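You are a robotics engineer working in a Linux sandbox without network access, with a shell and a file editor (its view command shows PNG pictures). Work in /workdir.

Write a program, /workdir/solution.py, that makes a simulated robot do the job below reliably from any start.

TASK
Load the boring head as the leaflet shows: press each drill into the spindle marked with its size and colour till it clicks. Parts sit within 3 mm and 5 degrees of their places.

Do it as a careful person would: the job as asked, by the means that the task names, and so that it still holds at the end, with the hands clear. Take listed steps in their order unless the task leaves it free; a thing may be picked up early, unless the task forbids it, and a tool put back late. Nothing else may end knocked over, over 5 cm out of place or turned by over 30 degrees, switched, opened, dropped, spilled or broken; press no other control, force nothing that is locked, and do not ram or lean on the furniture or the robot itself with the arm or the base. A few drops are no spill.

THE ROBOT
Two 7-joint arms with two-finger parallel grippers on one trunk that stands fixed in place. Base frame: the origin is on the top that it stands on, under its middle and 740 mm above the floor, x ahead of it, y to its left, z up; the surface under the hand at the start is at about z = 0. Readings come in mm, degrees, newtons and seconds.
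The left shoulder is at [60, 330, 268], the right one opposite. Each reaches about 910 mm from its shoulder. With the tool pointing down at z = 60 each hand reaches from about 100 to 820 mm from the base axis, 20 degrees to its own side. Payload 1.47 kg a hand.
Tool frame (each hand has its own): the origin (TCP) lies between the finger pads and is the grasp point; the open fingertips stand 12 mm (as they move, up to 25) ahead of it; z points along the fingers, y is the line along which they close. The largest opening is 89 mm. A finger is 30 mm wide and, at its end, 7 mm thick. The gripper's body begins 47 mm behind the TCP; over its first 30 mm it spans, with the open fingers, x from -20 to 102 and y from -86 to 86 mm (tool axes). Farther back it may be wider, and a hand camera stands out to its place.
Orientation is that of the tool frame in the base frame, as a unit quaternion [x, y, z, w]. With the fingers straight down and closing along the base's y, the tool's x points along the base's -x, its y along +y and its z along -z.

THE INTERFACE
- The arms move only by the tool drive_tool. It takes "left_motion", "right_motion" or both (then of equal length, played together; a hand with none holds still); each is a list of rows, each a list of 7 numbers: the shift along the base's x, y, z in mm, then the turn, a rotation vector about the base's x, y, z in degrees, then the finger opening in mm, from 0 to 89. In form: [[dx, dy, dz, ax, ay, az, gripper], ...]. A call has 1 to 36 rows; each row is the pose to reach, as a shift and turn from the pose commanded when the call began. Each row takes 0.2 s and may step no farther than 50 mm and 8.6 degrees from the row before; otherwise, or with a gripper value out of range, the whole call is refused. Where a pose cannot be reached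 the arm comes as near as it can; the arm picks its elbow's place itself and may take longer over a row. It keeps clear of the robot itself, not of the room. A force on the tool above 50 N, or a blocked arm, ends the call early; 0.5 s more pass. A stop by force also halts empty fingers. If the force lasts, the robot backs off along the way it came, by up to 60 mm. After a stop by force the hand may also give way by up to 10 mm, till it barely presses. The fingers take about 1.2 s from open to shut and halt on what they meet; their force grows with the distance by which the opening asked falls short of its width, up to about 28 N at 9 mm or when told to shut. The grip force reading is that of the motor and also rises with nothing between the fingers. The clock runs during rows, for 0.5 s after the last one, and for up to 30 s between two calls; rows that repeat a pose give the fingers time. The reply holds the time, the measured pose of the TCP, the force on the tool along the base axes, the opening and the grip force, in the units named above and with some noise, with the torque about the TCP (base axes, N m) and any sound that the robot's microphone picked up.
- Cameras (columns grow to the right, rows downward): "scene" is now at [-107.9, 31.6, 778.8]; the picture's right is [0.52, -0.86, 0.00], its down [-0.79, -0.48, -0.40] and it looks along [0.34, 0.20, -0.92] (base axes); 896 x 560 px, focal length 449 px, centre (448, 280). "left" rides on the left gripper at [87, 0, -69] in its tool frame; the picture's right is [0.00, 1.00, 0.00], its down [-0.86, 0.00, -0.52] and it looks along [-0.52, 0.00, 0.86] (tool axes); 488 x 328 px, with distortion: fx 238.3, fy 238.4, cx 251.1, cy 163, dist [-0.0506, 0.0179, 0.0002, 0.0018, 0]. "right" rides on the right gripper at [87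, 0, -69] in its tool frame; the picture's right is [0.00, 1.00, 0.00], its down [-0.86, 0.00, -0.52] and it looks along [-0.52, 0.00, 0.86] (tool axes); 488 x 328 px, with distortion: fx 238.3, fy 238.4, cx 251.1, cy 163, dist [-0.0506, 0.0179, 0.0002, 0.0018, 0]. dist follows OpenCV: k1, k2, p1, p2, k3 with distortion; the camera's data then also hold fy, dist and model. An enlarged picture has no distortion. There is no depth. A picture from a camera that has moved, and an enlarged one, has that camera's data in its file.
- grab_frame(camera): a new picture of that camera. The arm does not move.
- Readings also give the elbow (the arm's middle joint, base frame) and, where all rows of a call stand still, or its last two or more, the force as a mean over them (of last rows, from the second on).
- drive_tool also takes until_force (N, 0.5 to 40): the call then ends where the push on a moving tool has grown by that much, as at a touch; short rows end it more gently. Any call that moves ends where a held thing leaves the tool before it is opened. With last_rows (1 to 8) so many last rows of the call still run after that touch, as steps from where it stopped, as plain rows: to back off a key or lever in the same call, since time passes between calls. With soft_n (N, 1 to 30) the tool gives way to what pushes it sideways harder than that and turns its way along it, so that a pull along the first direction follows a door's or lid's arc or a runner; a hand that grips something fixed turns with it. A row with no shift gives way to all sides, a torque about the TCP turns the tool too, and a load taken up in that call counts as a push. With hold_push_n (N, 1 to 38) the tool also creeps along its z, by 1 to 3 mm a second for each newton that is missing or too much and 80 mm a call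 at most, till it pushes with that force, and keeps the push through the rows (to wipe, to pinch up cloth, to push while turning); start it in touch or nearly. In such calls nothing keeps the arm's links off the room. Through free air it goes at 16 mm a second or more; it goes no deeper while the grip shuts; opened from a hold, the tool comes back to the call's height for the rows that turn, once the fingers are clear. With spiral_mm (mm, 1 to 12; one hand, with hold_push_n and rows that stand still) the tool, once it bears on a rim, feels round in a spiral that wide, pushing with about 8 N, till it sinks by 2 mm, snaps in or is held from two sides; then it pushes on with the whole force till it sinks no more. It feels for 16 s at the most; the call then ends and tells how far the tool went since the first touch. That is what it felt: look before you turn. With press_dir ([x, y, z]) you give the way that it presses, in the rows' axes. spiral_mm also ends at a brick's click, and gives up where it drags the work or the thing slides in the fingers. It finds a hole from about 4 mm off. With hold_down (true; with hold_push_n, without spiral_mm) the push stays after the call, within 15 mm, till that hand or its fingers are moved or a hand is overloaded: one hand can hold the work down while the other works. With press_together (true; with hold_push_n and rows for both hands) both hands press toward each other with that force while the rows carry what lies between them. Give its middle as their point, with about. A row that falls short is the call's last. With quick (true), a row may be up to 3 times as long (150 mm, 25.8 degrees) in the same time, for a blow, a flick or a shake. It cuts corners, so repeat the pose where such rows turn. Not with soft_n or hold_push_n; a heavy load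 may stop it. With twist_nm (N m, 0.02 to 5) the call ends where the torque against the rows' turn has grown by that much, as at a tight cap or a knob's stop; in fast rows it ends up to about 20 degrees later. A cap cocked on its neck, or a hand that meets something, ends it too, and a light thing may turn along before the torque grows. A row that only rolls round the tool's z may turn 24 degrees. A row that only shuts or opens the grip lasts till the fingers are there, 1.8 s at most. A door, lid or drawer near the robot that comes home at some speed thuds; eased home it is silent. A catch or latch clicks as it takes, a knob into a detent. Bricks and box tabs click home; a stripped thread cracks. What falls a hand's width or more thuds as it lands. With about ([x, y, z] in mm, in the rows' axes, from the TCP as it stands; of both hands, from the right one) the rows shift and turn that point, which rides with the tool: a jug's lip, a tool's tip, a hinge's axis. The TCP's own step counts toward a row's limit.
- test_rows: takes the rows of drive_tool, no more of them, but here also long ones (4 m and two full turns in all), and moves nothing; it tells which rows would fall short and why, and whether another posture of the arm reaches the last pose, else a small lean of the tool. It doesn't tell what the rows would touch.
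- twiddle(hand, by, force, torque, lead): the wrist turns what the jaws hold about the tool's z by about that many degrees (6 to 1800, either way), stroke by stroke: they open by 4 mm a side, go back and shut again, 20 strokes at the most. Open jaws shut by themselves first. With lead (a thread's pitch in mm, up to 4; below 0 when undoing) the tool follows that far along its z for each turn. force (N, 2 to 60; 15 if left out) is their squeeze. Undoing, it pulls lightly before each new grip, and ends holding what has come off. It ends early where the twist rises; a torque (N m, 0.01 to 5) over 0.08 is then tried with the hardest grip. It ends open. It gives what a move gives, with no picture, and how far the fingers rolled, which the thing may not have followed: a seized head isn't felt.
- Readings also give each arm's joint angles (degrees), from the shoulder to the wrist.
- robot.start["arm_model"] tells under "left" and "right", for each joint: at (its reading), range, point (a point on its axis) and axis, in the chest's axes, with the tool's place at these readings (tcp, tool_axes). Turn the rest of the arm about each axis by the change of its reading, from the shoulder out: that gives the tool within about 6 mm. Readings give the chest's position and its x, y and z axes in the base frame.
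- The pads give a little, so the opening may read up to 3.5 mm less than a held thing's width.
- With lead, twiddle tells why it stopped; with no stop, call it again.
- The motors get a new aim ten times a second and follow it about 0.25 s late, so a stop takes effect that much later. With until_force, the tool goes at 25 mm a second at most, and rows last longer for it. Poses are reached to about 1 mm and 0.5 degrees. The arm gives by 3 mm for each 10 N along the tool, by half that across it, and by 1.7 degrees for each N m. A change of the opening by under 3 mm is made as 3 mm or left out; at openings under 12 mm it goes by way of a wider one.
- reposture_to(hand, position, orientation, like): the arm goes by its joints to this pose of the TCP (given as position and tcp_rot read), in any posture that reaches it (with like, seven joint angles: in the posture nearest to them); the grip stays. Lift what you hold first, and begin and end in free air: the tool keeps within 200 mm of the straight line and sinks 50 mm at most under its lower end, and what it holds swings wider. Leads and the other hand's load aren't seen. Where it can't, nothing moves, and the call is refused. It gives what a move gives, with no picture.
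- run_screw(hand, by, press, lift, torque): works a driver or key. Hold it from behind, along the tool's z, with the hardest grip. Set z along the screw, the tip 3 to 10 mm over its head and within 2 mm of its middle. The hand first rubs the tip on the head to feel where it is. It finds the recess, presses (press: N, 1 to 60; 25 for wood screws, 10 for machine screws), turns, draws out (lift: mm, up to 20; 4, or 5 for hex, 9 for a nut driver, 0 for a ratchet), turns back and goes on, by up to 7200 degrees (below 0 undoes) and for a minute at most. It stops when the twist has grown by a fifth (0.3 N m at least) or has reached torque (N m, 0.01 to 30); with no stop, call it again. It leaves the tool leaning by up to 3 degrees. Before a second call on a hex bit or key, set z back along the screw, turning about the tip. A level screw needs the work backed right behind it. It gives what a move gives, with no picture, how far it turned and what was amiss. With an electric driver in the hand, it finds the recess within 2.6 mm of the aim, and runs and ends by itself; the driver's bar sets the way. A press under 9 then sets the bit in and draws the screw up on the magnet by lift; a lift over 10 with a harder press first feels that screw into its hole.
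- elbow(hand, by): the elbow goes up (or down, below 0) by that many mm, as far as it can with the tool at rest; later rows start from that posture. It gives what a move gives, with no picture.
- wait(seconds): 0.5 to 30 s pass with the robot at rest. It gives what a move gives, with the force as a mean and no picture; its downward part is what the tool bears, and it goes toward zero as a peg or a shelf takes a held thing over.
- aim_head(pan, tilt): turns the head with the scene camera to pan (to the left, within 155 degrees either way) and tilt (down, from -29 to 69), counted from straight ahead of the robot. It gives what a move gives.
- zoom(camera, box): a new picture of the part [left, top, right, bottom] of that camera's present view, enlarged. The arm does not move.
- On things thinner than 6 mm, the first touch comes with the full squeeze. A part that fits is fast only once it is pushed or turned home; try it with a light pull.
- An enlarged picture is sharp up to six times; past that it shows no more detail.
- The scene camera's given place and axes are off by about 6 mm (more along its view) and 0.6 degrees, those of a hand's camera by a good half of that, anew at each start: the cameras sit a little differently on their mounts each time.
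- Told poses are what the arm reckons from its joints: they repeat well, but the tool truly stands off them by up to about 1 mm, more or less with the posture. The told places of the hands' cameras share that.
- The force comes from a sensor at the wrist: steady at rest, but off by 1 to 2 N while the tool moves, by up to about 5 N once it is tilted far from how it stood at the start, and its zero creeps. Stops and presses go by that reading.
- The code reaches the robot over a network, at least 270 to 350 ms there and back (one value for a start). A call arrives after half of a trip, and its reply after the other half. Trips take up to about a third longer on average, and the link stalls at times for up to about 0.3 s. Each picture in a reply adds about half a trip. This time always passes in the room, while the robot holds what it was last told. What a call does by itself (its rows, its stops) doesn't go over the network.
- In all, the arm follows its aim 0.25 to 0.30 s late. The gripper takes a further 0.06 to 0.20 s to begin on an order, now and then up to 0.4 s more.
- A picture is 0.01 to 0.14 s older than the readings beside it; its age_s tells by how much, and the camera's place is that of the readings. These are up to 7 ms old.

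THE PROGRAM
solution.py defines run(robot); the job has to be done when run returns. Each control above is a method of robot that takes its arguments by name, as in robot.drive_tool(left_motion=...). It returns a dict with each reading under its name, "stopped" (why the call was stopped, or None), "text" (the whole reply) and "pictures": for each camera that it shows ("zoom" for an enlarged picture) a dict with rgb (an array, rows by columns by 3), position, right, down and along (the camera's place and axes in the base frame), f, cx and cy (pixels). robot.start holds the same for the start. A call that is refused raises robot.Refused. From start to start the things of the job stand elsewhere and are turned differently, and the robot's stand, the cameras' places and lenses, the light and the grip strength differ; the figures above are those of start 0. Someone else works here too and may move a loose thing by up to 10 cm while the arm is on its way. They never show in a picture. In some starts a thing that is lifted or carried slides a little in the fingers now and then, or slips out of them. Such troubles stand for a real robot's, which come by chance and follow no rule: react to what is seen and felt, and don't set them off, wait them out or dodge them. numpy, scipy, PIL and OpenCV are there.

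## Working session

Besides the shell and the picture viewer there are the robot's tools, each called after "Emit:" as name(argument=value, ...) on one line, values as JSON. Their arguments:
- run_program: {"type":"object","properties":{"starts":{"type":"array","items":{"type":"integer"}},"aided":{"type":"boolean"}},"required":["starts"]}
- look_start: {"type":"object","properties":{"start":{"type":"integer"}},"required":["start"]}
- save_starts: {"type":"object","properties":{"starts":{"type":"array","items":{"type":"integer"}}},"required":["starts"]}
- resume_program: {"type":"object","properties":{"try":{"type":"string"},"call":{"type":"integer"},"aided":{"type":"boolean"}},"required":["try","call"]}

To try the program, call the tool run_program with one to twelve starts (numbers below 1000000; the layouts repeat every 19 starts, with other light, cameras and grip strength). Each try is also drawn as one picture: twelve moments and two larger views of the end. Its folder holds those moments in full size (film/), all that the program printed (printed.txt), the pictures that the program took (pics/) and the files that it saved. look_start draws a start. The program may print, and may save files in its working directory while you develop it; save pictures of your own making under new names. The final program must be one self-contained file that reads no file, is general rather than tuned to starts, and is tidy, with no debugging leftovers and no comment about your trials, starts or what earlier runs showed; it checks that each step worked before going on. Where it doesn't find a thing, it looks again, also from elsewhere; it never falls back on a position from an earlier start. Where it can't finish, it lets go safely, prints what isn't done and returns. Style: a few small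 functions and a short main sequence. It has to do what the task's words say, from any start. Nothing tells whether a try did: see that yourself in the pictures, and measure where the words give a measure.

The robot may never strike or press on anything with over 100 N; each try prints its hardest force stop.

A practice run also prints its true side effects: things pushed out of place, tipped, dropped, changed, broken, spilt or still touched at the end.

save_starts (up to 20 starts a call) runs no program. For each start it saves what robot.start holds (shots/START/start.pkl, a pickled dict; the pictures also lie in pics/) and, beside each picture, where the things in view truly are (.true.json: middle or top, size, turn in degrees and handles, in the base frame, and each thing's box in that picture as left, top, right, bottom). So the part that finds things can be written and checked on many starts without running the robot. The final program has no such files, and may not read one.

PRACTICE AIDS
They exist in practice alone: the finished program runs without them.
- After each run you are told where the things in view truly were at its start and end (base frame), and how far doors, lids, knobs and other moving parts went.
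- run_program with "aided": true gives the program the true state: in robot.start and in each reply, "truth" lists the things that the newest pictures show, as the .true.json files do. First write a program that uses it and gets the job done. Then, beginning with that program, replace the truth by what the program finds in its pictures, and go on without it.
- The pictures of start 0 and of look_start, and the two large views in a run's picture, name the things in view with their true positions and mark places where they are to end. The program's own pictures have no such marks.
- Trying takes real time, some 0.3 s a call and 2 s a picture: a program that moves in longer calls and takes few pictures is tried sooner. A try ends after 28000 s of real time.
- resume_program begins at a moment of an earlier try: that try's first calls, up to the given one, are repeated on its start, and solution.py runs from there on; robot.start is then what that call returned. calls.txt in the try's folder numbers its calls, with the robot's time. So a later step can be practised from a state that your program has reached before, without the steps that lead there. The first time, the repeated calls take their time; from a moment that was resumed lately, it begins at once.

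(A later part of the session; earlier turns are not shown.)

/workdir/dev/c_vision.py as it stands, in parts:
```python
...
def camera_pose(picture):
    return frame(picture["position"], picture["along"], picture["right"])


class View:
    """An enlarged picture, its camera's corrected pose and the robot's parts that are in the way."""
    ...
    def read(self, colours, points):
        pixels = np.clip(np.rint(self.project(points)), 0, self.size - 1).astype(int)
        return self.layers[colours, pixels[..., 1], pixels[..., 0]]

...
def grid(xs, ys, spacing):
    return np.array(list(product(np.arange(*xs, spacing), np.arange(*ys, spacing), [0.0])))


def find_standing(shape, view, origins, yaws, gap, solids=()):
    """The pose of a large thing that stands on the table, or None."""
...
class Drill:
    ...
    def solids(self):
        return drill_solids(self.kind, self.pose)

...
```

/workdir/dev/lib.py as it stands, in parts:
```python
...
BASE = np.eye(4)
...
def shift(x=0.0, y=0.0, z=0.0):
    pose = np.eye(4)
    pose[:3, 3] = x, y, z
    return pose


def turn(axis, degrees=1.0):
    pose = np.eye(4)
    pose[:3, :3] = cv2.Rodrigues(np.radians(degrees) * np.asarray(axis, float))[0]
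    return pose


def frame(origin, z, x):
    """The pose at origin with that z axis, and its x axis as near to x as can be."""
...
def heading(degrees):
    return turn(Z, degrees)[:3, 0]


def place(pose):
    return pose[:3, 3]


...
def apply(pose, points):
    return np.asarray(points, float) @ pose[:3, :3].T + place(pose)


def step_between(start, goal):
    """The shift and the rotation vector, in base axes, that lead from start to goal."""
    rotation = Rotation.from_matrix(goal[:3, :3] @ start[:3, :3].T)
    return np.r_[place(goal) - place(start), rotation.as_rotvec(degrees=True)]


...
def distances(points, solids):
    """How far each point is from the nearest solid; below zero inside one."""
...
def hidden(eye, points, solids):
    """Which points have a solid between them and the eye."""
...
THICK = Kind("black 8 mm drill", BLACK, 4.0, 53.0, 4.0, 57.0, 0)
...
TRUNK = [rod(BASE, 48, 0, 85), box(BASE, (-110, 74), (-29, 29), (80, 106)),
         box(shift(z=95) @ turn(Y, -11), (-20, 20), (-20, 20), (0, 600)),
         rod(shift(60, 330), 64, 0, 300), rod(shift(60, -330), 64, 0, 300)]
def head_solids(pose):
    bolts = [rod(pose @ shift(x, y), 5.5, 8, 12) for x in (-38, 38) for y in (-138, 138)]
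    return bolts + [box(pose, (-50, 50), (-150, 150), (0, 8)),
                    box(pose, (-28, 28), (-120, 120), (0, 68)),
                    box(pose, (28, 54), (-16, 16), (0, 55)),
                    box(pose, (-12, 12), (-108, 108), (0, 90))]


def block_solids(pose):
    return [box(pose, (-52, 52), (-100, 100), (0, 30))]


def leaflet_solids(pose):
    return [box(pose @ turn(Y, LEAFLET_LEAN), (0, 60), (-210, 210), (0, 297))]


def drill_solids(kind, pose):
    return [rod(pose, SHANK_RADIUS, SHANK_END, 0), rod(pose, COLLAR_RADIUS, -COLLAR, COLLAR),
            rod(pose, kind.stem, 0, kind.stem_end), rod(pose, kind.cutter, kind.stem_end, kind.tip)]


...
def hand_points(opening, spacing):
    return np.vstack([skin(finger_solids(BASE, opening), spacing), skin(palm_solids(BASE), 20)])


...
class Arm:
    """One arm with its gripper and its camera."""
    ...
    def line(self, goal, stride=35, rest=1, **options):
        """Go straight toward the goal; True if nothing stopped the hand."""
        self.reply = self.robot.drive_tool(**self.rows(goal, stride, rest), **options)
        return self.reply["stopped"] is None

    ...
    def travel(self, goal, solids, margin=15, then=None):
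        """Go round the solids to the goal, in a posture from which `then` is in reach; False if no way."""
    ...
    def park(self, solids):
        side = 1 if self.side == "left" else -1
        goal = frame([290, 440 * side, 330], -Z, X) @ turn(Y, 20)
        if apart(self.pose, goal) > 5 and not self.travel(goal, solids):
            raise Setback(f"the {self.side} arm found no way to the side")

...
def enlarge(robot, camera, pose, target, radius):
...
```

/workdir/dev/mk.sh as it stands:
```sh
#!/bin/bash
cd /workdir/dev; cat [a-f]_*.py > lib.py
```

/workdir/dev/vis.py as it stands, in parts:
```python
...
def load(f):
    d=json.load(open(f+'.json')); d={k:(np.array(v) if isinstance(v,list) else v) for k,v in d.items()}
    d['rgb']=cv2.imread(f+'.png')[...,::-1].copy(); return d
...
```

```bash
cd /workdir/dev && cat c_vision.py d_arm.py
```

```text
# ---------------------------------------------------------------- seeing

def camera_pose(picture):
    return frame(picture["position"], picture["along"], picture["right"])


class View:
    """An enlarged picture, its camera's corrected pose and the robot's parts that are in the way."""

    def __init__(self, picture, correction, blockers):
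        self.pose = camera_pose(picture) @ correction
        self.focal = picture["f"]
        self.centre = np.array([picture["cx"], picture["cy"]]) - 0.5
        self.blockers = blockers
        smooth = cv2.GaussianBlur(picture["rgb"].astype(np.float32), (0, 0), 0.7)
        (red, green, blue), light = np.moveaxis(smooth, 2, 0), smooth.max(2)
        self.layers = np.stack([red - 2 * green + blue, -light, 2 * (green - blue), light, light])
        self.size = np.array(light.shape[::-1])

    def project(self, points):
        local = (points - place(self.pose)) @ self.pose[:3, :3]
        return self.centre + self.focal * local[..., :2] / np.maximum(local[..., 2:], 1)

    def shows(self, points, solids=()):
        pixels = self.project(points)
        inside = np.all((pixels > 3) & (pixels < self.size - 4), axis=1)
        return inside & ~hidden(place(self.pose), points, [*self.blockers, *solids])

    def read(self, colours, points):
        pixels = np.clip(np.rint(self.project(points)), 0, self.size - 1).astype(int)
        return self.layers[colours, pixels[..., 1], pixels[..., 0]]

    def contrast(self, outline, origins, gap):
        """How well the outline, set at each of the origins, parts its colours from the rest."""
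        points, out = origins[:, None] + outline[:, :3], outline[:, 6:9] * gap
        colours = outline[:, 9].astype(int)
        drop = self.read(colours, points - out) - self.read(colours, points + out)
        return np.tanh(drop / (0.25 * self.layers[WHITE, ::8, ::8].mean())).mean(1)

    def edges(self, outline, reach):
        """For each outline point: the nearest strong edge's pixel, its normal (mm a pixel), its strength."""
        points, colours = outline[:, :3], outline[:, 9:]
        pixels = self.project(points)
        normals = unit(self.project(points + outline[:, 3:6]) - pixels)[:, ::-1] * [1, -1]
        outward = self.project(points + outline[:, 6:9]) - pixels
        normals *= np.where(np.sum(normals * outward, 1, keepdims=True) < 0, -1, 1)
        scale = self.focal / max(20, np.mean((points - place(self.pose)) @ axis(self.pose)))
        span = max(reach * scale, 1.5)
        offsets = np.arange(-int(4 * span) - 6, int(4 * span) + 7) / 4
        columns, rows = np.moveaxis(pixels[:, None] + normals[:, None] * offsets[:, None], 2, 0)
        profile = map_coordinates(self.layers, [colours + 0 * rows, rows, columns], order=1, mode="nearest")
        light = map_coordinates(self.layers[WHITE], [rows, columns], order=1, mode="nearest")
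        drop = profile[:, :-12] - profile[:, 12:] + profile[:, 4:-8] - profile[:, 8:-4]
        drop = np.where(colours == STEEL, np.abs(drop), drop) / (light.mean(1, keepdims=True) + 15)
        best = np.argmax(drop * (1 - 0.5 * (offsets[6:-6] / span) ** 2), axis=1)
        strength = np.clip((drop[np.arange(len(best)), best] - 0.08) / 0.2, 0, 1)
        return pixels + normals * offsets[6 + best, None], normals / scale, strength


def match(shape, pose, view, solids, reach):
    """The shape's points that the view shows (in its own frame) with their edges, and their share."""
    outline = shape(apply(inv(pose), place(view.pose)))
    shown = view.shows(apply(pose, outline[:, :3]), solids)
    pixels, normals, strength = view.edges(moved(pose, outline), reach)
    return outline[shown, :3], pixels[shown], normals[shown], strength[shown], shown.mean()


def fit(shape, guess, views, spread, reaches, solids=()):
    """The pose near the guess at which the shape's outline lies best on the pictures' edges.

    spread tells how far the guess may be off along and about each of its own axes.
    """
    def posed(change):
        change = change * spread
        return guess @ shift(*change[:3]) @ turn(change[3:])

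    def misfit(change, matches, slack):
        pose, errors = posed(change), [change * min(1, 0.6 / slack)]
        for view, (points, pixels, normals, strength, _) in zip(views, matches):
            off = np.sum((view.project(apply(pose, points)) - pixels) * normals, 1) / slack
            errors.append(strength * np.sign(off) * np.sqrt(np.log1p(off ** 2)))
        return np.concatenate(errors)

    change = np.zeros(6)
    for reach in reaches:
        matches = [match(shape, posed(change), view, solids, reach) for view in views]
        change = least_squares(misfit, change, args=(matches, reach / 3), method="lm", ftol=1e-3).x
    return posed(change)


def support(shape, pose, view, solids, slack):
    """The share of the outline in view that lies on an edge, and the share that is in view."""
    points, pixels, normals, strength, share = match(shape, pose, view, solids, 1.5 * slack)
    off = np.sum((view.project(apply(pose, points)) - pixels) * normals, 1)
    return np.sum(strength * (np.abs(off) < slack)) / max(1, len(off)), share


def search(shape, view, origins, turns, gap, count=1):
    """The few best poses, well apart, of all that the origins and the turns make up."""
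    toward_eye = place(view.pose) - origins.mean(0)
    scores = np.array([view.contrast(moved(turned, shape(toward_eye @ turned[:3, :3])), origins, gap)
                       for turned in turns])
    found = []
    for _ in range(count):
        way, spot = np.unravel_index(np.argmax(scores), scores.shape)
        if scores[way, spot] < 0.25:
            break
        found.append(shift(*origins[spot]) @ turns[way])
        scores[:, norm(origins - origins[spot], axis=1) < 8 * gap] = 0
    return found


def grid(xs, ys, spacing):
    return np.array(list(product(np.arange(*xs, spacing), np.arange(*ys, spacing), [0.0])))


def find_standing(shape, view, origins, yaws, gap, solids=()):
    """The pose of a large thing that stands on the table, or None."""
    origins = origins[view.shows(origins)]
    if len(origins) == 0:
        return None
    for guess in search(shape, view, origins, [turn(Z, yaw) for yaw in yaws], gap):
        pose = fit(shape, guess, [view], [10, 10, 5, 0, 0, 5], (2 * gap, gap, 4, 3), solids)
        if support(shape, pose, view, solids, 3)[0] > 0.5:
            return pose
    return None


@dataclass(eq=False)
class Drill:
    kind: Kind
    pose: np.ndarray

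    @property
    def upright(self):
        return axis(self.pose)[2] > 0.9

    def solids(self):
        return drill_solids(self.kind, self.pose)

    def outline(self, eye):
        return drill_outline(self.kind, eye)

    def spine(self):
        return apply(self.pose, np.outer(np.linspace(SHANK_END, self.kind.tip, 12), Z))

    def likeness(self, views, solids, slack):
        """From 0 to 1: how well the views bear out that the drill is there."""
        found, shown = np.array([support(self.outline, self.pose, view, solids, slack) for view in views]).T
        return found @ shown / max(shown.sum(), 0.6 * len(views))


def drill_guesses(view, spots, holes, solids):
    """Rough places of drills that lie at some of the spots or stand in the holes."""
    spots = np.vstack([spots + (level + 10.5) * Z for level in (0, 8, 30, 68)])
    spots = spots[np.abs(distances(spots, [TABLE, *solids]) - 9) < 5]
    spots = spots[view.shows(spots + COLLAR_RADIUS * Z, solids)]
    bands = {colour: spots[view.contrast(circle(9 * Z, 4.5, colour, 8), spots, 3) > 0.25]
             for colour in (RED, BLACK)}
    bores = (holes[:, None] + grid((-4.5, 5), (-4.5, 5), 1.5) + COLLAR * Z).reshape(-1, 3)
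    for kind in KINDS:
        lying = [frame([0, 0, 0], heading(yaw), Z) @ turn(Y, kind.resting_pitch) for yaw in range(0, 360, 8)]
        for origins, turns in ((bands[kind.colour], lying), (bores[view.shows(bores)], [BASE])):
            if len(origins):
                poses = search(Drill(kind, BASE).outline, view, origins, turns, 2, count=6)
                yield from (Drill(kind, pose) for pose in poses)


def find_drills(views, spots, holes, solids, slack):
    """The drills that the views agree on, the surest first. slack: how far edges may be off."""
    rated = []
    for view in views:
        for drill in drill_guesses(view, spots, holes, solids):
            spread = [3, 3, 1, 0.3, 0.3, 0] if drill.upright else [2, 3, 3, 5, 2, 0]
            drill.pose = fit(drill.outline, drill.pose, [view], spread, (3, 2), solids)
            if drill.likeness([view], solids, 1.5) > 0.5:
                drill.pose = fit(drill.outline, drill.pose, views, spread, (4, 2, 1.2 * slack), solids)
                rated.append((drill.likeness(views, solids, slack), drill))
    drills = []
    for likeness, drill in sorted(rated, key=lambda pair: -pair[0]):
        taken = [solid for other in drills for solid in other.solids()]
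        drill.score = likeness
        if likeness > 0.4 and distances(drill.spine()[1:-1], [TABLE, *taken]).min() > 0:
            drills.append(drill)
    return drills


# ---------------------------------------------------------------- moving

class Chain:
    """The kinematics of one arm."""

    def __init__(self, start, side):
        model, chest = start["arm_model"][side], np.array(start["chest position"])
        self.rest, self.limits = np.array(model["at"]), np.array(model["range"]) + [4, -4]
        self.points, self.axes = np.array(model["point"]) + chest, unit(np.array(model["axis"]))
        self.tool = frame(chest + model["tcp"], model["tool_axes"][2], model["tool_axes"][0])

    def forward(self, joints):
        """The tool's pose, and a point on each joint's axis with its direction."""
        pose, points, axes = BASE, [], []
        for point, direction, change in zip(self.points, self.axes, joints - self.rest):
            points.append(apply(pose, point))
            axes.append(pose[:3, :3] @ direction)
            swing = turn(direction, change)
            swing[:3, 3] = point - swing[:3, :3] @ point
            pose = pose @ swing
        return pose @ self.tool, np.array(points), np.array(axes)

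    def solve(self, goal, seed):
        """Joint angles near the seed, and with its elbow swing, that reach the goal, or None."""
        joints = np.array(seed, float)
        for _ in range(25):
            pose, points, axes = self.forward(joints)
            error = step_between(pose, goal) / np.repeat([5.0, 1.0], 3)
            if np.abs(error).max() < 0.1:
                joints[6] = (joints[6] + 180) % 360 - 180
                return joints if abs(joints[6]) < self.limits[6, 1] - 6 else None
            rates = np.vstack([np.radians(np.cross(axes, place(pose) - points)).T / 5, axes.T])
            rates[:, 2] = 0
            change = rates.T @ np.linalg.solve(rates @ rates.T + 1e-3 * np.eye(6), error)
            joints += change * min(1, 40 / np.abs(change[:6]).max())
            joints[:6] = np.clip(joints[:6], *self.limits[:6].T)
        return None

    def postures(self, goal):
        """Postures with the elbow up that reach the goal."""
        wrist = place(goal) - 240 * axis(goal) - self.points[0]
        facing = np.degrees(np.arctan2(wrist[1], wrist[0])) * self.axes[0, 2]
        for swing in (0, -25, 25):
            seed = np.array([facing - swing, -20, swing, 130, 0, 70, 0])
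            pose, _, axes = self.forward(seed)
            seed[6] = step_between(pose, goal)[3:] @ axes[6]
            joints = self.solve(goal, seed)
            if joints is not None:
                yield joints

    def links(self, joints):
        """Points along the middle of the forearm and the wrist."""
        pose, points, _ = self.forward(joints)
        return np.vstack([np.linspace(points[3], points[5], 7), place(pose) - 235 * axis(pose)])


def folded(joints):
    """The posture, facing the same way, with the hand drawn in high above the table."""
    return np.array([joints[0] + 0.7 * joints[2], -48, 0, 131, 0, 97, joints[6]])


class Arm:
    """One arm with its gripper and its camera."""

    LINK_RADIUS = 60

    def __init__(self, robot, side):
        self.robot, self.side, self.reply = robot, side, robot.start
        self.chain = Chain(robot.start, side)
        self.mount = inv(self.pose) @ camera_pose(robot.start["pictures"][side])
        self.correction = BASE
        self.opening = 89.0
        self.load = None  # the drill in the hand, with its pose in the tool's frame
        self.other = None

    @property
    def pose(self):
        rotation = Rotation.from_quat(self.reply[self.side + "_tcp_rot"]).as_rotvec(degrees=True)
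        return shift(*self.reply[self.side + "_position"]) @ turn(rotation)

    @property
    def joints(self):
        return np.array(self.reply[self.side + "_joint angles"])

    @property
    def width(self):
        return self.reply[self.side + "_grip_width"]

    def solids(self):
        reach = (-0.8 * self.LINK_RADIUS, 0.8 * self.LINK_RADIUS)
        links = [box(shift(*point), reach, reach, reach) for point in self.chain.links(self.joints)]
        return finger_solids(self.pose, self.width) + palm_solids(self.pose) + links

    def rows(self, goal, stride=35, rest=1):
        step = step_between(self.pose, goal)
        count = int(np.clip(np.ceil(max(norm(step[:3]) / stride, norm(step[3:]) / 7)), 1, 36 - rest))
        rows = [[*(step * min(1, row / count)).tolist(), float(self.opening)]
                for row in range(1, count + rest + 1)]
        return {self.side + "_motion": rows}

    def line(self, goal, stride=35, rest=1, **options):
        """Go straight toward the goal; True if nothing stopped the hand."""
        self.reply = self.robot.drive_tool(**self.rows(goal, stride, rest), **options)
        return self.reply["stopped"] is None

    def settle(self, goal, stride=35):
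        """Go straight to the goal and take out what error is left."""
        for _ in range(3):
            if not self.line(goal, stride) or apart(self.pose, goal) < 0.5:
                break
        if apart(self.pose, goal) > 2.5:
            raise Setback(f"the {self.side} hand did not get to its place")

    def grip(self, opening):
        self.opening = float(opening)
        self.reply = self.robot.drive_tool(**{self.side + "_motion": [[0] * 6 + [self.opening]]})

    def room(self, joints, solids):
        """The least distance of the hand, its load and the forearm from the solids."""
        points = hand_points(10 * int(np.ceil(self.width / 10)), 20)
        if self.load:
            points = np.vstack([points, skin(self.load.solids(), 20)])
        hand = distances(apply(self.chain.forward(joints)[0], points), solids).min()
        return min(hand, distances(self.chain.links(joints), solids).min() - self.LINK_RADIUS)

    def way_is_clear(self, start, end, solids):
        """Whether the even swing of all joints keeps off the solids and near the straight line."""
        path = np.linspace(start, end, 3 + int(np.abs((end - start) * [3, 3, 2, 2, 1, 1, 0.6]).max() / 7))
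        places = np.array([place(self.chain.forward(joints)[0]) for joints in path])
        chord = np.linspace(places[0], places[-1], 30)
        stray = norm(places[:, None] - chord, axis=2).min(1).max()
        if stray > 150 or places[:, 2].min() < chord[:, 2].min() - 35:
            return False
        margin = min(25, self.room(start, solids) - 3, self.room(end, solids) - 3)
        return all(self.room(joints, solids) > margin for joints in path[1:-1])

    def route(self, end, solids):
        """Postures that lead clear of the solids to the end posture, or None."""
        def lifted(joints):
            return self.chain.solve(shift(z=110) @ self.chain.forward(joints)[0], joints)

        start = self.joints
        stops = [lifted(start), folded(start), folded((start + end) / 2), folded(end), lifted(end), end]
        stops, route = [stop for stop in stops if stop is not None], [start]
        while stops:
            ahead = next((n for n in reversed(range(len(stops)))
                          if self.way_is_clear(route[-1], stops[n], solids)), None)
            if ahead is None:
                return None
            route.append(stops[ahead])
            stops = stops[ahead + 1:]
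        return route[1:]

    def travel(self, goal, solids, margin=15, then=None):
        """Go round the solids to the goal, in a posture from which `then` is in reach; False if no way."""
        solids = [TABLE, *TRUNK, *solids, *self.other.solids()]
        for end in self.chain.postures(goal):
            if self.room(end, solids) < margin:
                continue
            if then is not None and self.chain.solve(then, end) is None:
                continue
            route = self.route(end, solids)
            if route and all(self.take_posture(joints) for joints in route):
                return True
        return False

    def take_posture(self, joints):
        goal = self.chain.forward(joints)[0]
        try:
            self.reply = self.robot.reposture_to(
                hand=self.side, position=place(goal).tolist(), like=joints.tolist(),
                orientation=Rotation.from_matrix(goal[:3, :3]).as_quat().tolist())
        except self.robot.Refused:
            return False
        return apart(self.pose, goal) < 10

    def park(self, solids):
        side = 1 if self.side == "left" else -1
        goal = frame([290, 440 * side, 330], -Z, X) @ turn(Y, 20)
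        if apart(self.pose, goal) > 5 and not self.travel(goal, solids):
            raise Setback(f"the {self.side} arm found no way to the side")

    def photo(self, target, radius):
        """An enlarged view of what lies within the radius of the target."""
        picture = enlarge(self.robot, self.side, self.pose @ self.mount @ self.correction, target, radius)
        return View(picture, self.correction, finger_solids(self.pose, self.width))


def enlarge(robot, camera, pose, target, radius):
    lens = robot.start["pictures"][camera]
    size = np.array(lens["rgb"].shape[1::-1])
    *across, depth = apply(inv(pose), target)
    scale = lens["f"] / max(depth, 20)
    half = size * min(0.5, radius * scale / size[1])
    middle = np.clip(np.array(across) * scale + [lens["cx"], lens["cy"]], half, size - half)
    corners = [int(round(value)) for value in (*(middle - half), *(middle + half))]
    return robot.zoom(camera=camera, box=corners)["pictures"]["zoom"]
```

```bash
cd /workdir/dev && cat t1.py tu.py cal.py base.py; ls ../runs; tail -60 ../solution.py
```

```text
from tu import *
ims=[]
for f in sorted(glob.glob('../runs/010_*/d.pkl')):
    d=pickle.load(open(f,'rb')); t=time.time()
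    v0=View(d['scene'],BASE,TRUNK); v=View(d['z'][0],BASE,TRUNK); im=d['z'][0]['rgb'].copy()
    lf=find_standing(leaflet_outline,v0,grid((250,700),(-350,500),12),range(-45,46,3),12); t1=time.time()-t
    hd=find_standing(head_outline,v,grid((100,500),(-200,500),5),range(-30,31,3),3.5); t2=time.time()-t
    bl=find_standing(block_outline,v,grid((50,500),(-400,400),8),range(-90,90,6),8); t3=time.time()-t
    print(f,[(place(p),yaw(p),support(s,p,w,[],3)) if p is not None else None for p,s,w in ((lf,leaflet_outline,v0),(hd,head_outline,v),(bl,block_outline,v))])
    sol=leaflet_solids(lf)+block_solids(bl)+(head_solids(hd) if hd is not None else [])
    ds=find_drills([v],grid((-30,600),(-480,480),3),apply(bl,BLOCK_HOLES),sol,1.2)
    print(np.array([t1,t2,t3,time.time()-t]),[(x.kind.name[:9],round(float(x.score),2)) for x in ds])
    for p,s in ((lf,leaflet_outline),(hd,head_outline),(bl,block_outline)):
        if p is not None: draw(im,v,s,p,(0,255,255))
    for x in ds: draw(im,v,x.outline,x.pose,(0,255,0) if x.score>.6 else (255,0,255))
    ims.append(im[60:520,50:850])
sheet(ims,2)
from lib import *
import pickle,glob,json,time,sys
np.set_printoptions(precision=2,suppress=True,linewidth=170)
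def draw(im,v,shape,pose,col,k=1):
    for u in v.project(moved(pose,shape(apply(inv(pose),place(v.pose))))[:,:3]):
        cv2.circle(im,tuple(int(round(((a+.5)*k-.5)*8)) for a in np.clip(u,-999,3000)),8,col,-1,cv2.LINE_AA,3)
def yaw(T,c=0): return round(np.degrees(np.arctan2(T[1,c],T[0,c])),1)
def sheet(ims,cols,f='s.png'):
    h=max(i.shape[0] for i in ims); w=max(i.shape[1] for i in ims)
    ims=[np.pad(i,((0,h-i.shape[0]),(0,w-i.shape[1]),(0,0))) for i in ims]
    while len(ims)%cols: ims.append(ims[0]*0)
    cv2.imwrite(f,np.vstack([np.hstack(ims[i:i+cols]) for i in range(0,len(ims),cols)])[...,::-1])
from vis import *
ds=[load(f'../runs/004_start8/pics/{n:03d}_zoom') for n in (4,8,11,15,19,22,26)]
def circ(d,P,c,win):
    s=.25; im=rect(d,P,[1,0,0],[0,1,0],13+win,13+win,s,c).astype('f4').mean(2); im=cv2.GaussianBlur(np.log(im+10),(0,0),1)
    a,b=np.meshgrid(*[np.arange(-13,13.01,s)]*2); r=np.hypot(a,b)+1e-9
    gx,gy=cv2.Sobel(im,5,1,0),cv2.Sobel(im,5,0,1); m=np.hypot(gx,gy)+.3
    k=np.exp(-(r-5.2)**2/.2)
    sc=cv2.matchTemplate(gx/m,(k*a/r).astype('f4'),cv2.TM_CCORR)+cv2.matchTemplate(gy/m,(k*b/r).astype('f4'),cv2.TM_CCORR)
    sc=cv2.resize(sc,None,fx=5,fy=5,interpolation=cv2.INTER_CUBIC)/k.sum()
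    _,v,_,(x,y)=cv2.minMaxLoc(sc)
    return proj(d,P+np.array([(x-2)*s/5-win,(y-2)*s/5-win,0]),c),v
x=np.r_[np.zeros(6),320,140,90,0]
def holes(x): return x[6:9]+np.outer(np.arange(3,-4,-1)*32,[-np.sin(x[9]),np.cos(x[9]),0])
for win in (8,4,3,3):
    obs=[(d,i,*circ(d,P,x[:6],win)) for d in ds for i,P in enumerate(holes(x))]
    print(np.array([o[3] for o in obs]).reshape(-1,7).min(1))
    f=lambda x:np.concatenate([proj(d,holes(x)[i],x[:6])-uv for d,i,uv,v in obs]+[x[:3]/10,x[3:6]/1])
    r=least_squares(f,x,loss='soft_l1',f_scale=.5); x=r.x; print(x,np.std(r.fun[:-6]))
print(r.fun[:-6].reshape(7,-1)); print(np.sqrt(np.diag(np.linalg.inv(r.jac.T@r.jac)))*.4)
c=x[:6]; X,Y=x[6:8]
ims=[grid(rect(ds[1],[X,Y,z],[0,1,0],[1,0,0],160,65,.3,c),160,65,.3)[:, :700] for z in (8,72)]
ims.append(grid(rect(ds[0],[X-28,Y,0],[0,1,0],[0,0,1],160,90,.3,c),160,90,.3)[290:, :700])
cv2.imwrite('s.png',np.vstack(ims))
a=load('../runs/004_start8/pics/042_left'); b=load('../runs/004_start8/pics/048_right'); z=np.zeros(6); k=488/800
print(tri([(a,np.array([362,852-537])*k,c),(b,np.array([1228-800,902-537])*k,z)]), tri([(a,np.array([400,868-537])*k,c),(b,np.array([1247-800,857-537])*k,z)]),tri([(a,np.array([416,826-537])*k,c),(b,np.array([1178-800,852-537])*k,z)]))

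e=load('../runs/003_start0/pics/008_zoom'); h=load('../runs/003_start0/pics/009_zoom'); out=[]
for d,uv0,uv1,z0,z1 in ((e,(468,247),(318,137),10,10),(e,(271,205),(129,375),12.2,7),(h,(728,135),(476,163),10,10),(h,(300,410),(597,357),7,18.3)):
    def bp(uv,z): 
        p,R=cam(d); r=R@[(uv[0]-d['cx'])/d['f'],(uv[1]-d['cy'])/d['f'],1]; return p+r*(z-p[2])/r[2]
    A,B=bp(uv0,z0),bp(uv1,z1); ax=(B-A)/np.linalg.norm(B-A); sd=np.cross(ax,d['position']-A); sd/=np.linalg.norm(sd); print(A,B,np.linalg.norm(B-A))
    out.append(grid(rect(d,A+ax*40,ax,sd,45,20,.125),45,20,.125,5))
o=np.vstack(out); i=np.vstack(ims); n=min(len(o),len(i)); cv2.imwrite('s.png',np.hstack([i[:n],o[:n]]))
import numpy as np, cv2, pickle
from scipy.spatial.transform import Rotation as Rot
np.set_printoptions(precision=2,suppress=True,linewidth=160)
def unit(v):
    v=np.asarray(v,float); return v/np.linalg.norm(v)
def frame(z,x):
    z=unit(z); x=unit(np.asarray(x,float)-z*np.dot(x,z)); return np.column_stack([x,np.cross(z,x),z])
def heading(a): return np.array([np.cos(np.radians(a)),np.sin(np.radians(a)),0])
def down(a): return frame([0,0,-1],heading(a))
def turn(axis,deg): return Rot.from_rotvec(unit(axis)*deg,degrees=True).as_matrix()
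CAM=np.array([87,0,-69.]); CAMZ=unit([-0.5172,0,0.8558])
class Rig:
    def __init__(s,robot): s.r=robot; s.last=dict(robot.start); s.grip={h:robot.start[h+'_grip_width'] if robot.start[h+'_grasp_force']<5 else 0 for h in('left','right')}
    def call(s,name,**k):
        r=getattr(s.r,name)(**k); s.last.update(r); return r
    def pose(s,h): return np.array(s.last[h+'_position']),Rot.from_quat(s.last[h+'_tcp_rot']).as_matrix()
    def rows(s,h,p=None,R=None,g=None,step=40,deg=8,hold=0):
        p0,R0=s.pose(h)
        d=np.zeros(3) if p is None else np.asarray(p,float)-p0
        a=np.zeros(3) if R is None else Rot.from_matrix(R@R0.T).as_rotvec(degrees=True)
        if g is not None: s.grip[h]=g
        n=int(max(1,np.ceil(np.linalg.norm(d)/step),np.ceil(np.linalg.norm(a)/deg))); n=min(n,36-hold)
        return [[*map(float,d*min(i/n,1)),*map(float,a*min(i/n,1)),float(s.grip[h])] for i in range(1,n+1+hold)]
    def move(s,h,p=None,R=None,g=None,step=40,deg=8,hold=0,**k):
        r=s.call('drive_tool',**{h+'_motion':s.rows(h,p,R,g,step,deg,hold)},**k)
        s.show(h,r,p,R); return r
    def show(s,h,r,p=None,R=None):
        p1,R1=s.pose(h)
        extra=[l for l in r['text'].split('\n') if not l.startswith(('left','right','chest','head pan','time'))]
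        print(r['time'],h,p1,'err',None if p is None else p1-p,None if R is None else round(np.degrees(Rot.from_matrix(R@R1.T).magnitude()),1),'F',r[h+'_ft_force'],'w',r[h+'_grip_width'],r[h+'_grasp_force'],'q',np.round(r[h+'_joint angles']).astype(int),r['stopped'],extra)
    def zoom(s,cam,P,rad):
        v=s.cam(cam); d=np.asarray(P,float)-v['position']; z=d@v['along']
        u,w=v['cx']+v['f']*(d@v['right'])/z,v['cy']+v['f']*(d@v['down'])/z; k=v['f']*rad/z
        H,W=v['rgb'].shape[:2]
        return s.call('zoom',camera=cam,box=[int(max(0,u-k)),int(max(0,w-k*H/W)),int(min(W,u+k)),int(min(H,w+k*H/W))])['pictures']['zoom']
    def cam(s,cam):
        if cam=='scene': return s.scene
        p,R=s.pose(cam)
        return dict(position=p+R@CAM,along=R@CAMZ,right=R[:,1],down=R@np.cross(CAMZ,[0,1,0]),f=238.,cx=248,cy=163,rgb=np.zeros((328,488)))
    def look(s,h,P,yaw,dist,lean=0):
        R=down(yaw)@turn([0,1,0],lean)
        return s.move(h,np.asarray(P)-R@(CAM+CAMZ*dist),R,hold=2)
def skew(a): return np.array([[0,-a[2],a[1]],[a[2],0,-a[0]],[-a[1],a[0],0]])
class Kin:
    def __init__(s,start,h):
        m=start['arm_model'][h]; o=np.array(start['chest position'])
        s.at=np.array(m['at']); s.lim=np.array(m['range']); s.pt=np.array(m['point'])+o; s.ax=np.array([unit(a) for a in m['axis']]); s.tcp=np.array(m['tcp'])+o
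        s.R=Rot.from_matrix(np.array(m['tool_axes']).T).as_matrix(); s.sg=1 if h=='right' else -1
    def fk(s,q):
        R=np.eye(3); t=np.zeros(3); P=[];A=[]
        for a,p,d in zip(s.ax,s.pt,np.radians(q-s.at)):
            P.append(R@p+t); A.append(R@a); r=cv2.Rodrigues(a*d)[0]; t=t+R@(p-r@p); R=R@r
        return R@s.tcp+t,R@s.R,np.array(P),np.array(A)
    def ik(s,p,R,sw=0,seeds=(-120,0,120)):
        best=None
        for q7 in seeds:
            d=p-R[:,2]*240-s.pt[0]
            q=np.array([s.sg*np.degrees(np.arctan2(d[1],d[0]))-sw,-20,sw,120,0,80,q7],float)
            for it in range(60):
                p1,R1,P,A=s.fk(q); e=np.r_[(p-p1)/300,cv2.Rodrigues(R@R1.T)[0][:,0]]
                if np.abs(e).max()<1e-3: break
                J=np.vstack([np.cross(A,p1-P).T/300,A.T]); J[:,2]=0
                dq=np.degrees(J.T@np.linalg.solve(J@J.T+1e-3*np.eye(6),e)); q=np.clip(q+dq*min(1,25/np.abs(dq).max()),s.lim[:,0]+3,s.lim[:,1]-3)
            else: continue
            return q
def go(g,h,p,R):
    k=Kin(g.r.start,h); p=np.array(p,float)
    for sw in (0,-20,20,-40,40):
        q=k.ik(p,R,sw)
        if q is not None: break
    print('like',q)
    try: r=g.call('reposture_to',hand=h,position=p.tolist(),orientation=Rot.from_matrix(R).as_quat().tolist(),**({} if q is None else dict(like=q.tolist())))
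    except g.r.Refused as e: print('REFUSED',e); return
    g.show(h,r,p,R)
def truth(g,cam='scene',near=None):
    r=g.call('grab_frame',camera=cam)
    for t in r.get('truth',[]):
        if ('drill' in t['name'] or 'borer' in t['name']) and (near is None or np.linalg.norm(np.array(t['centre'])-near)<50): print('    T',t['name'],t['centre'],t['yaw'],t['tilt'])
002_start1
003_start0
004_start8
005_start8
006_start8
007_start8
008_start8
009_start8
010_start19
010_start20
010_start21
010_start26
010_start32
010_start34
    def travel(self, goal, solids, margin=15, then=None):
        """Go round the solids to the goal, in a posture from which `then` is in reach; False if no way."""
        solids = [TABLE, *TRUNK, *solids, *self.other.solids()]
        for end in self.chain.postures(goal):
            if self.room(end, solids) < margin:
                continue
            if then is not None and self.chain.solve(then, end) is None:
                continue
            route = self.route(end, solids)
            if route and all(self.take_posture(joints) for joints in route):
                return True
        return False

    def take_posture(self, joints):
        goal = self.chain.forward(joints)[0]
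        try:
            self.reply = self.robot.reposture_to(
                hand=self.side, position=place(goal).tolist(), like=joints.tolist(),
                orientation=Rotation.from_matrix(goal[:3, :3]).as_quat().tolist())
        except self.robot.Refused:
            return False
        return apart(self.pose, goal) < 10

    def park(self, solids):
        side = 1 if self.side == "left" else -1
        goal = frame([290, 440 * side, 330], -Z, X) @ turn(Y, 20)
        if apart(self.pose, goal) > 5 and not self.travel(goal, solids):
            raise Setback(f"the {self.side} arm found no way to the side")

    def photo(self, target, radius):
        """An enlarged view of what lies within the radius of the target."""
        picture = enlarge(self.robot, self.side, self.pose @ self.mount @ self.correction, target, radius)
        return View(picture, self.correction, finger_solids(self.pose, self.width))


def enlarge(robot, camera, pose, target, radius):
    lens = robot.start["pictures"][camera]
    size = np.array(lens["rgb"].shape[1::-1])
    *across, depth = apply(inv(pose), target)
    scale = lens["f"] / max(depth, 20)
    half = size * min(0.5, radius * scale / size[1])
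    middle = np.clip(np.array(across) * scale + [lens["cx"], lens["cy"]], half, size - half)
    corners = [int(round(value)) for value in (*(middle - half), *(middle + half))]
    return robot.zoom(camera=camera, box=corners)["pictures"]["zoom"]


import pickle
def run(robot):
    L,R=Arm(robot,'left'),Arm(robot,'right'); L.other,R.other=R,L; out={}
    for a in (L,R):
        p=place(a.pose); a.line(shift(min(0,350-p[0]),0,380-p[2])@a.pose)
    for a in (L,R): a.park([])
    robot.aim_head(pan=0,tilt=60)
    s=robot.grab_frame(camera='scene'); sp=s['pictures']['scene']; out['truth']=robot.start['truth']
    out['scene']=sp
    out['z']=[enlarge(robot,'scene',camera_pose(sp),t,r) for t,r in (([250,20,0],300),)]
    for a in (L,R):
        a.reply=robot.wait(seconds=0.5)
        out[a.side]=(a.pose,[enlarge(robot,a.side,a.pose@a.mount,apply(a.pose,[0,sd*48,-5]),30) for sd in (-1,1)])
    pickle.dump(out,open('d.pkl','wb'))
```

View /workdir/dev/s.png

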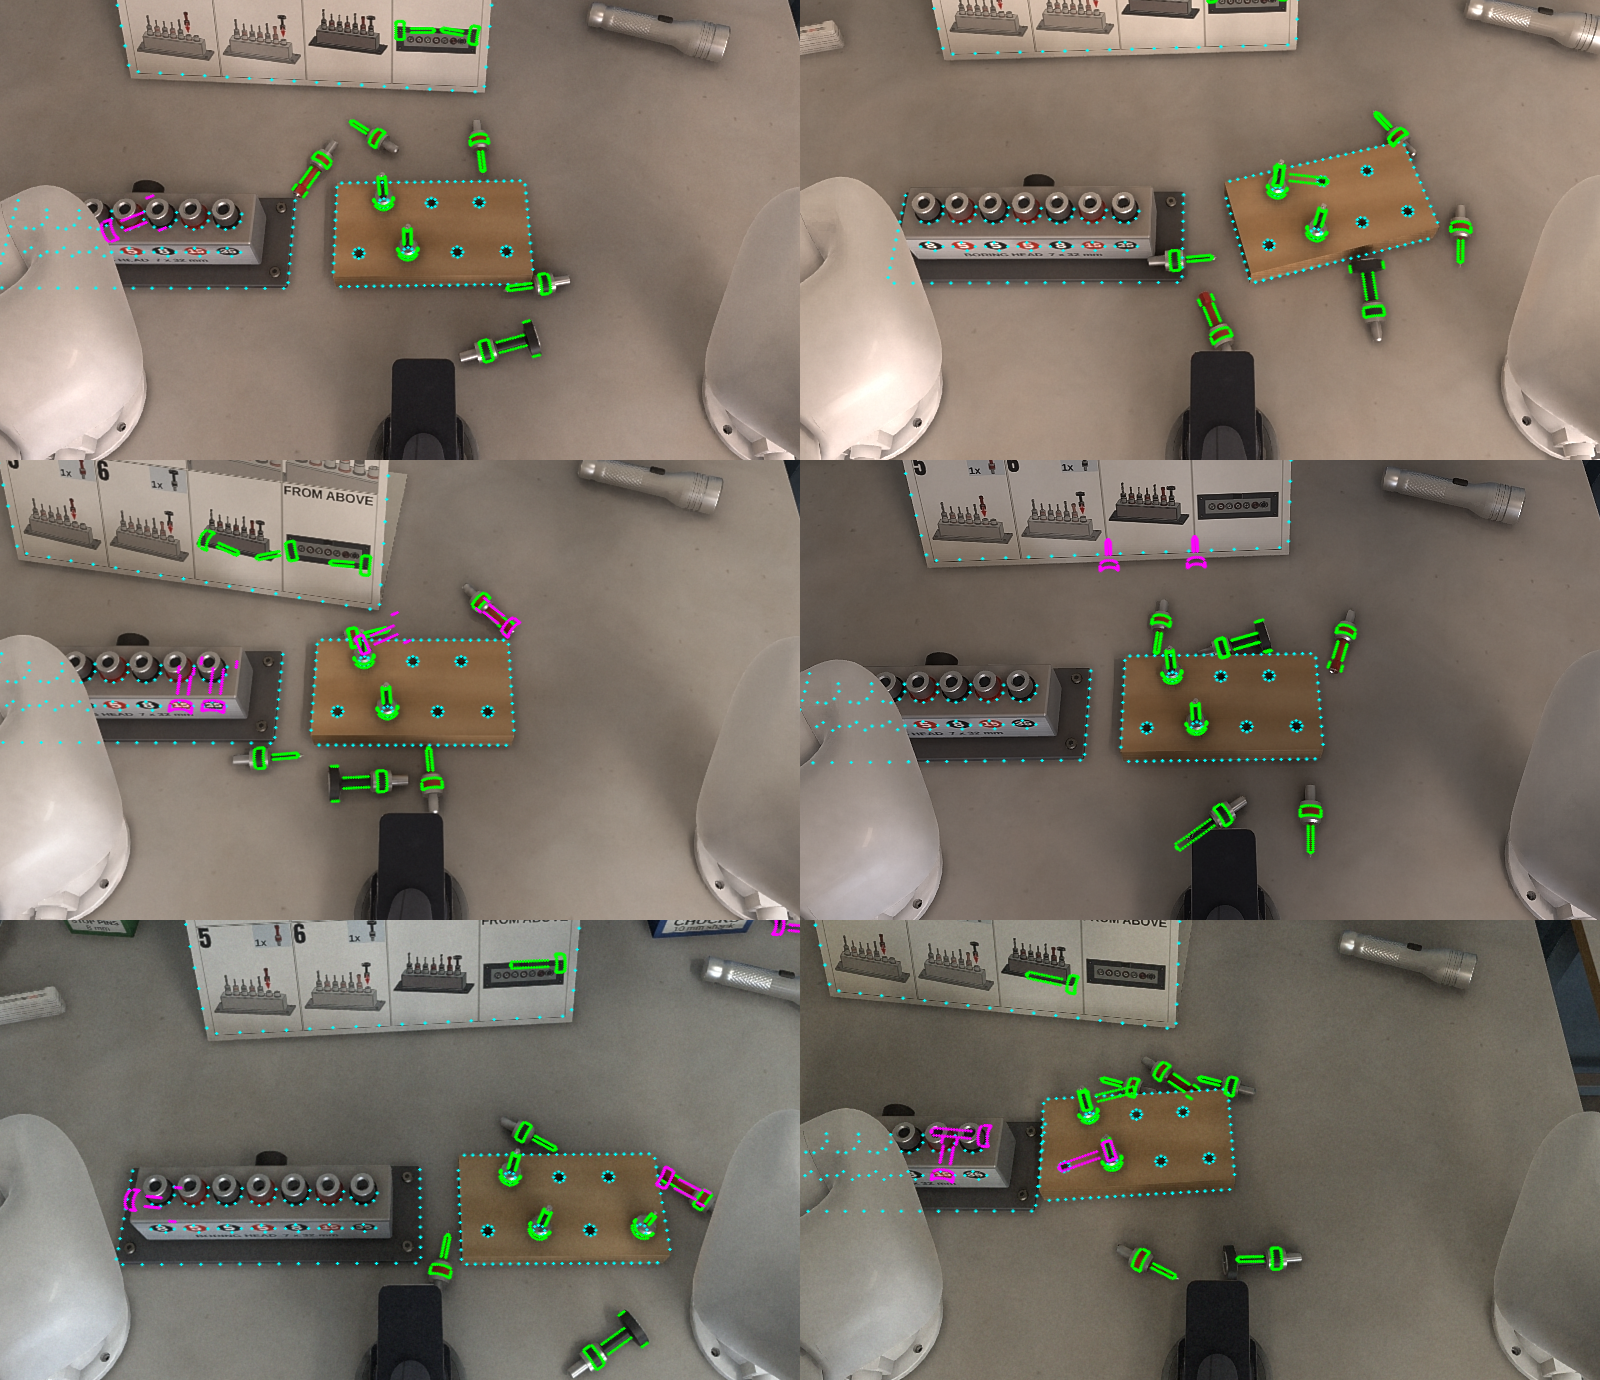

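```bash
cd /workdir; ls shots/0 shots/0/pics; cat shots/0/pics/000_scene.true.json | head -c 2500; echo; ls runs/010_start19 runs/010_start19/pics; python3 -c "
import pickle
d=pickle.load(open('shots/0/start.pkl','rb'))
print(d.keys())
print({k:(v if k!='rgb' else v.shape) for k,v in d['pictures']['left'].items()})
print(d['arm_model'])
"
```

```text
shots/0:
pics
start.pkl

shots/0/pics:
000_left.json
000_left.png
000_left.true.json
000_right.json
000_right.png
000_right.true.json
000_scene.json
000_scene.png
000_scene.true.json
{"time_s": 0.0, "things": [{"name": "thick drill", "centre": [198.0, 16.0, 55.0], "size": [20.0, 20.0, 85.0], "yaw": -89.0, "tilt": 0, "foot_top_z": [12.0, 97.0], "box": [544, 297, 560, 317]}, {"name": "thin drill", "centre": [346.0, 58.0, 10.0], "size": [20.0, 20.0, 69.0], "yaw": -125.0, "tilt": 90, "foot_top_z": [0.0, 20.0], "box": [552, 227, 572, 258]}, {"name": "thin drill", "centre": [171.0, -115.0, 10.0], "size": [20.0, 20.0, 69.0], "yaw": -79.0, "tilt": 90, "foot_top_z": [0.0, 20.0], "box": [590, 358, 631, 375]}, {"name": "thin drill", "centre": [331.0, -63.0, 10.0], "size": [20.0, 20.0, 69.0], "yaw": 4.0, "tilt": 90, "foot_top_z": [0.0, 20.0], "box": [611, 261, 626, 294]}, {"name": "thick drill", "centre": [253.0, 42.0, 55.0], "size": [20.0, 20.0, 85.0], "yaw": -89.0, "tilt": 0, "foot_top_z": [12.0, 97.0], "box": [544, 263, 560, 285]}, {"name": "cam borer", "centre": [305.0, 119.0, 10.0], "size": [20.0, 20.0, 75.0], "yaw": 76.0, "tilt": 94, "foot_top_z": [-4.0, 24.0], "box": [505, 233, 541, 255]}, {"name": "hinge borer", "centre": [107.0, -73.0, 13.0], "size": [35.0, 34.0, 79.0], "yaw": 14.0, "tilt": 82, "foot_top_z": [-9.0, 35.0], "box": [547, 376, 597, 402]}, {"name": "boring head leaflet", "centre": [513.0, 134.0, 133.0], "size": [420.0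, 193.0, 265.0], "yaw": -93.0, "tilt": 0, "foot_top_z": [0.0, 265.0], "box": [453, 15, 731, 250]}, {"name": "drill block", "centre": [226.0, -9.0, 15.0], "size": [200.0, 104.0, 30.0], "yaw": -89.0, "tilt": 0, "foot_top_z": [0.0, 30.0], "box": [503, 257, 634, 363]}, {"name": "torch", "centre": [490.0, -280.0, 22.0], "size": [167.0, 44.0, 44.0], "yaw": -110.0, "tilt": 0, "foot_top_z": [0.0, 44.0], "handles": [[497.0, -258.0, 18.0]], "box": [719, 230, 813, 303]}, {"name": "chuck box", "centre": [610.0, -210.0, 25.0], "size": [120.0, 70.0, 50.0], "yaw": -86.0, "tilt": 0, "foot_top_z": [0.0, 50.0], "box": [705, 166, 790, 230]}]}
runs/010_start19:
calls.txt
d.pkl
film
film.png
pics
printed.txt
solution.py

runs/010_start19/pics:
000_left.json
000_left.png
000_right.json
000_right.png
000_scene.json
000_scene.png
007_scene.json
007_scene.png
008_zoom.json
008_zoom.png
010_zoom.json
010_zoom.png
011_zoom.json
011_zoom.png
013_zoom.json
013_zoom.png
014_zoom.json
014_zoom.png
dict_keys(['stopped', 'text', 'time', 'left_position', 'left_tcp_rot', 'left_ft_force', 'left_wrist_torque', 'left_grip_width', 'left_grasp_force', 'left_joint angles', 'left_elbow', 'right_position', 'right_tcp_rot', 'right_ft_force', 'right_wrist_torque', 'right_grip_width', 'right_grasp_force', 'right_joint angles', 'right_elbow', 'chest position', 'chest axes', 'head pan, tilt', 'pictures', 'arm_model'])
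{'position': array([310.3, 238.8, 405. ]), 'right': array([-8.0e-04,  1.0e+00,  2.6e-03]), 'down': array([ 8.546e-01, -6.000e-04,  5.193e-01]), 'along': array([ 0.5193,  0.0027, -0.8546]), 'f': 238.3, 'cx': 251.1, 'cy': 163.0, 'fy': 238.4, 'dist': array([-0.0506,  0.0179,  0.0002,  0.0018,  0.    ]), 'model': 'radial', 'age_s': 0.039, 'rgb': (328, 488, 3)}
{'left': {'at': [82.8, -42.86, -45.69, 121.42, -29.36, 91.38, -134.84], 'range': [[-175.0, 175.0], [-116.0, 118.0], [-175.0, 175.0], [-3.0, 181.0], [-175.0, 175.0], [-95.0, 178.0], [-175.0, 175.0]], 'point': [[60.0, 330.0, 0.0], [60.0, 330.0, 0.0], [35.0, 527.7, 214.8], [75.7, 505.8, 239.8], [342.8, 290.8, 315.4], [342.8, 290.8, 315.4], [396.6, 237.2, 218.4]], 'axis': [[0.0, 0.0, -1.0], [0.9921, 0.1253, 0.0], [0.0853, -0.6748, -0.733], [0.6272, 0.608, -0.4868], [-0.7051, 0.7087, -0.0233], [0.7089, 0.7053, 0.004], [-0.0023, -0.0033, 1.0]], 'slides': [False, False, False, False, False, False, False], 'tcp': [397.0, 237.7, 68.6], 'tool_axes': [[-1.0, -0.0003, -0.0023], [-0.0003, 1.0, 0.0033], [0.0023, 0.0033, -1.0]]}, 'right': {'at': [47.41, -14.67, -9.07, 106.44, -2.3, 88.06, -141.28], 'range': [[-175.0, 175.0], [-116.0, 118.0], [-175.0, 175.0], [-3.0, 181.0], [-175.0, 175.0], [-95.0, 178.0], [-175.0, 175.0]], 'point': [[60.0, -330.0, 0.0], [60.0, -330.0, 0.0], [9.8, -384.6, 283.5], [49.8, -353.3, 296.6], [320.9, -140.0, 362.4], [320.9, -140.0, 362.4], [380.2, -92.5, 265.4]], 'axis': [[0.0, 0.0, 1.0], [-0.7362, 0.6768, 0.0], [-0.1714, -0.1864, 0.9674], [-0.6238, 0.7806, 0.0399], [0.7799, 0.625, -0.034], [-0.6254, 0.7803, -0.0002], [0.0, -0.0002, -1.0]], 'slides': [False, False, False, False, False, False, False], 'tcp': [380.2, -92.5, 115.6], 'tool_axes': [[-1.0, 0.0003, 0.0], [0.0003, 1.0, -0.0002], [0.0, -0.0002, -1.0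]]}}
```

```bash
cd /workdir/dev && python3 - <<'E'
import re
s=open('d_arm.py').read()
s=s.replace('''    def photo(self, target, radius):''','''    def viewpoints(self, target):
        """Poses from which the hand's camera looks down at the target, the handiest first."""
        for distance, lean in product((230, 300), (20, 0, 45)):
            hands = [frame([0, 0, 0], -Z, heading(yaw)) @ turn(Y, lean) for yaw in range(0, 360, 30)]
            for hand in sorted(hands, key=lambda hand: norm(step_between(self.pose, hand)[3:])):
                yield shift(*(target - apply(hand @ self.mount, distance * Z))) @ hand

    def look(self, points, radius, solids):
        """Two views of the points from places side by side; none if the hand can't get there."""
        target = points.mean(0)
        for pose in self.viewpoints(target):
            first, second = pose @ shift(y=-45), pose @ shift(y=45)
            if any(hidden(place(hand @ self.mount), points, TRUNK + solids).mean() > 0.3
                   or clearance(hand, 90, [*TRUNK, *solids, *self.other.solids()]) < 15
                   for hand in (first, pose, second)):
                continue
            if self.travel(first, solids, then=second):
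                view = self.photo(target, radius)
                self.line(second, rest=2)
                return [view, self.photo(target, radius)]
        return []

    def photo(self, target, radius):''')
s=s.replace('''def folded(joints):''','''def clearance(pose, opening, solids, spacing=20):
    """How far the hand at that pose keeps from the solids."""
    return distances(apply(pose, hand_points(opening, spacing)), solids).min()


def folded(joints):''')
open('d_arm.py','w').write(s)
s=open('c_vision.py').read()
s=s.replace("        self.pose = camera_pose(picture) @ correction\n","        self.picture = picture  # DEBUG\n        self.pose = camera_pose(picture) @ correction\n")
open('c_vision.py','w').write(s)
E
./mk.sh; cat lib.py - > ../solution.py <<'E'
import pickle
def run(robot):
    L,R=Arm(robot,'left'),Arm(robot,'right'); L.other,R.other=R,L; out={}
    for a in (L,R):
        p=place(a.pose); a.line(shift(min(0,350-p[0]),0,380-p[2])@a.pose)
    for a in (L,R): a.park([])
    robot.aim_head(pan=0,tilt=60)
    s=robot.grab_frame(camera='scene'); sp=s['pictures']['scene']; out['truth']=s['truth']; out['start']={k:v for k,v in robot.start.items()}
    out['scene']=sp
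    out['z']=[enlarge(robot,'scene',camera_pose(sp),t,r) for t,r in (([250,20,0],300),([230,130,0],200),([230,-150,0],200))]
    for a in (L,R):
        a.reply=robot.wait(seconds=0.5)
        out[a.side]=(a.pose,[enlarge(robot,a.side,a.pose@a.mount,apply(a.pose,[0,sd*48,-5]),30) for sd in (-1,1)])
    v0=View(sp,BASE,TRUNK); v=View(out['z'][0],BASE,TRUNK)
    lf=find_standing(leaflet_outline,v0,grid((250,700),(-350,500),12),range(-45,46,3),12)
    hd=find_standing(head_outline,v,grid((100,500),(-200,500),5),range(-30,31,3),3.5)
    bl=find_standing(block_outline,v,grid((50,500),(-400,400),8),range(-90,90,6),8)
    out['found']=(lf,hd,bl); out['bores']=[]; out['drills']=[]
    if any(p is None for p in (lf,hd,bl)):
        print('MISSING',[p is None for p in (lf,hd,bl)]); pickle.dump(out,open('d.pkl','wb')); return
    lf,hd,bl=[shift(z=-place(p)[2])@p for p in (lf,hd,bl)]
    sol=leaflet_solids(shift(-20)@lf)+block_solids(bl)+head_solids(hd)
    dr=[t for t in s['truth'] if t['name'].endswith(('drill','borer'))]
    for t in dr:
        if t['tilt']<20: sol+=drill_solids(THICK,shift(*t['centre'][:2],40))
    T=apply(hd,[0,0,90])
    for yaw,lean in ((0,20),(-60,5),(-120,35),(180,20),(90,45),(45,0)):
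        for dist in (230,290):
            hand=frame([0,0,0],-Z,heading(yaw))@turn(Y,lean)
            pose=shift(*(T-apply(hand@L.mount,dist*Z)))@hand
            if L.travel(pose,sol):
                L.reply=robot.wait(seconds=0.5); out['bores'].append((L.pose,L.photo(T,110).picture)); break
    L.park(sol)
    for t in dr:
        c=np.array(t['centre'],float)
        if t['tilt']<20 and t['name']=='thick drill' and any(d[0]['name']=='thick drill' for d in out['drills']): continue
        so=[q for q in sol if norm(place(q.pose)[:2]-c[:2])>3]
        for a in (R,L):
            if a is L: R.park(sol)
            vs=a.look(c[None]+[[0,0,0],[15,0,8],[-15,0,8],[0,15,8],[0,-15,8]],70,so)
            if a is L: L.park(sol)
            if vs: out['drills'].append((t,a.side,[v.picture for v in vs],[v.blockers for v in vs])); break
        else: print('no look',t['name'],t['centre'])
    out['drills']=[(t,sd,p,[[tuple(b) for b in bb] for bb in B]) for t,sd,p,B in out['drills']]
    print(len(dr),len(out['bores']),[d[1][0] for d in out['drills']])
    pickle.dump(out,open('d.pkl','wb'))
E
```

```text
(no output)
```

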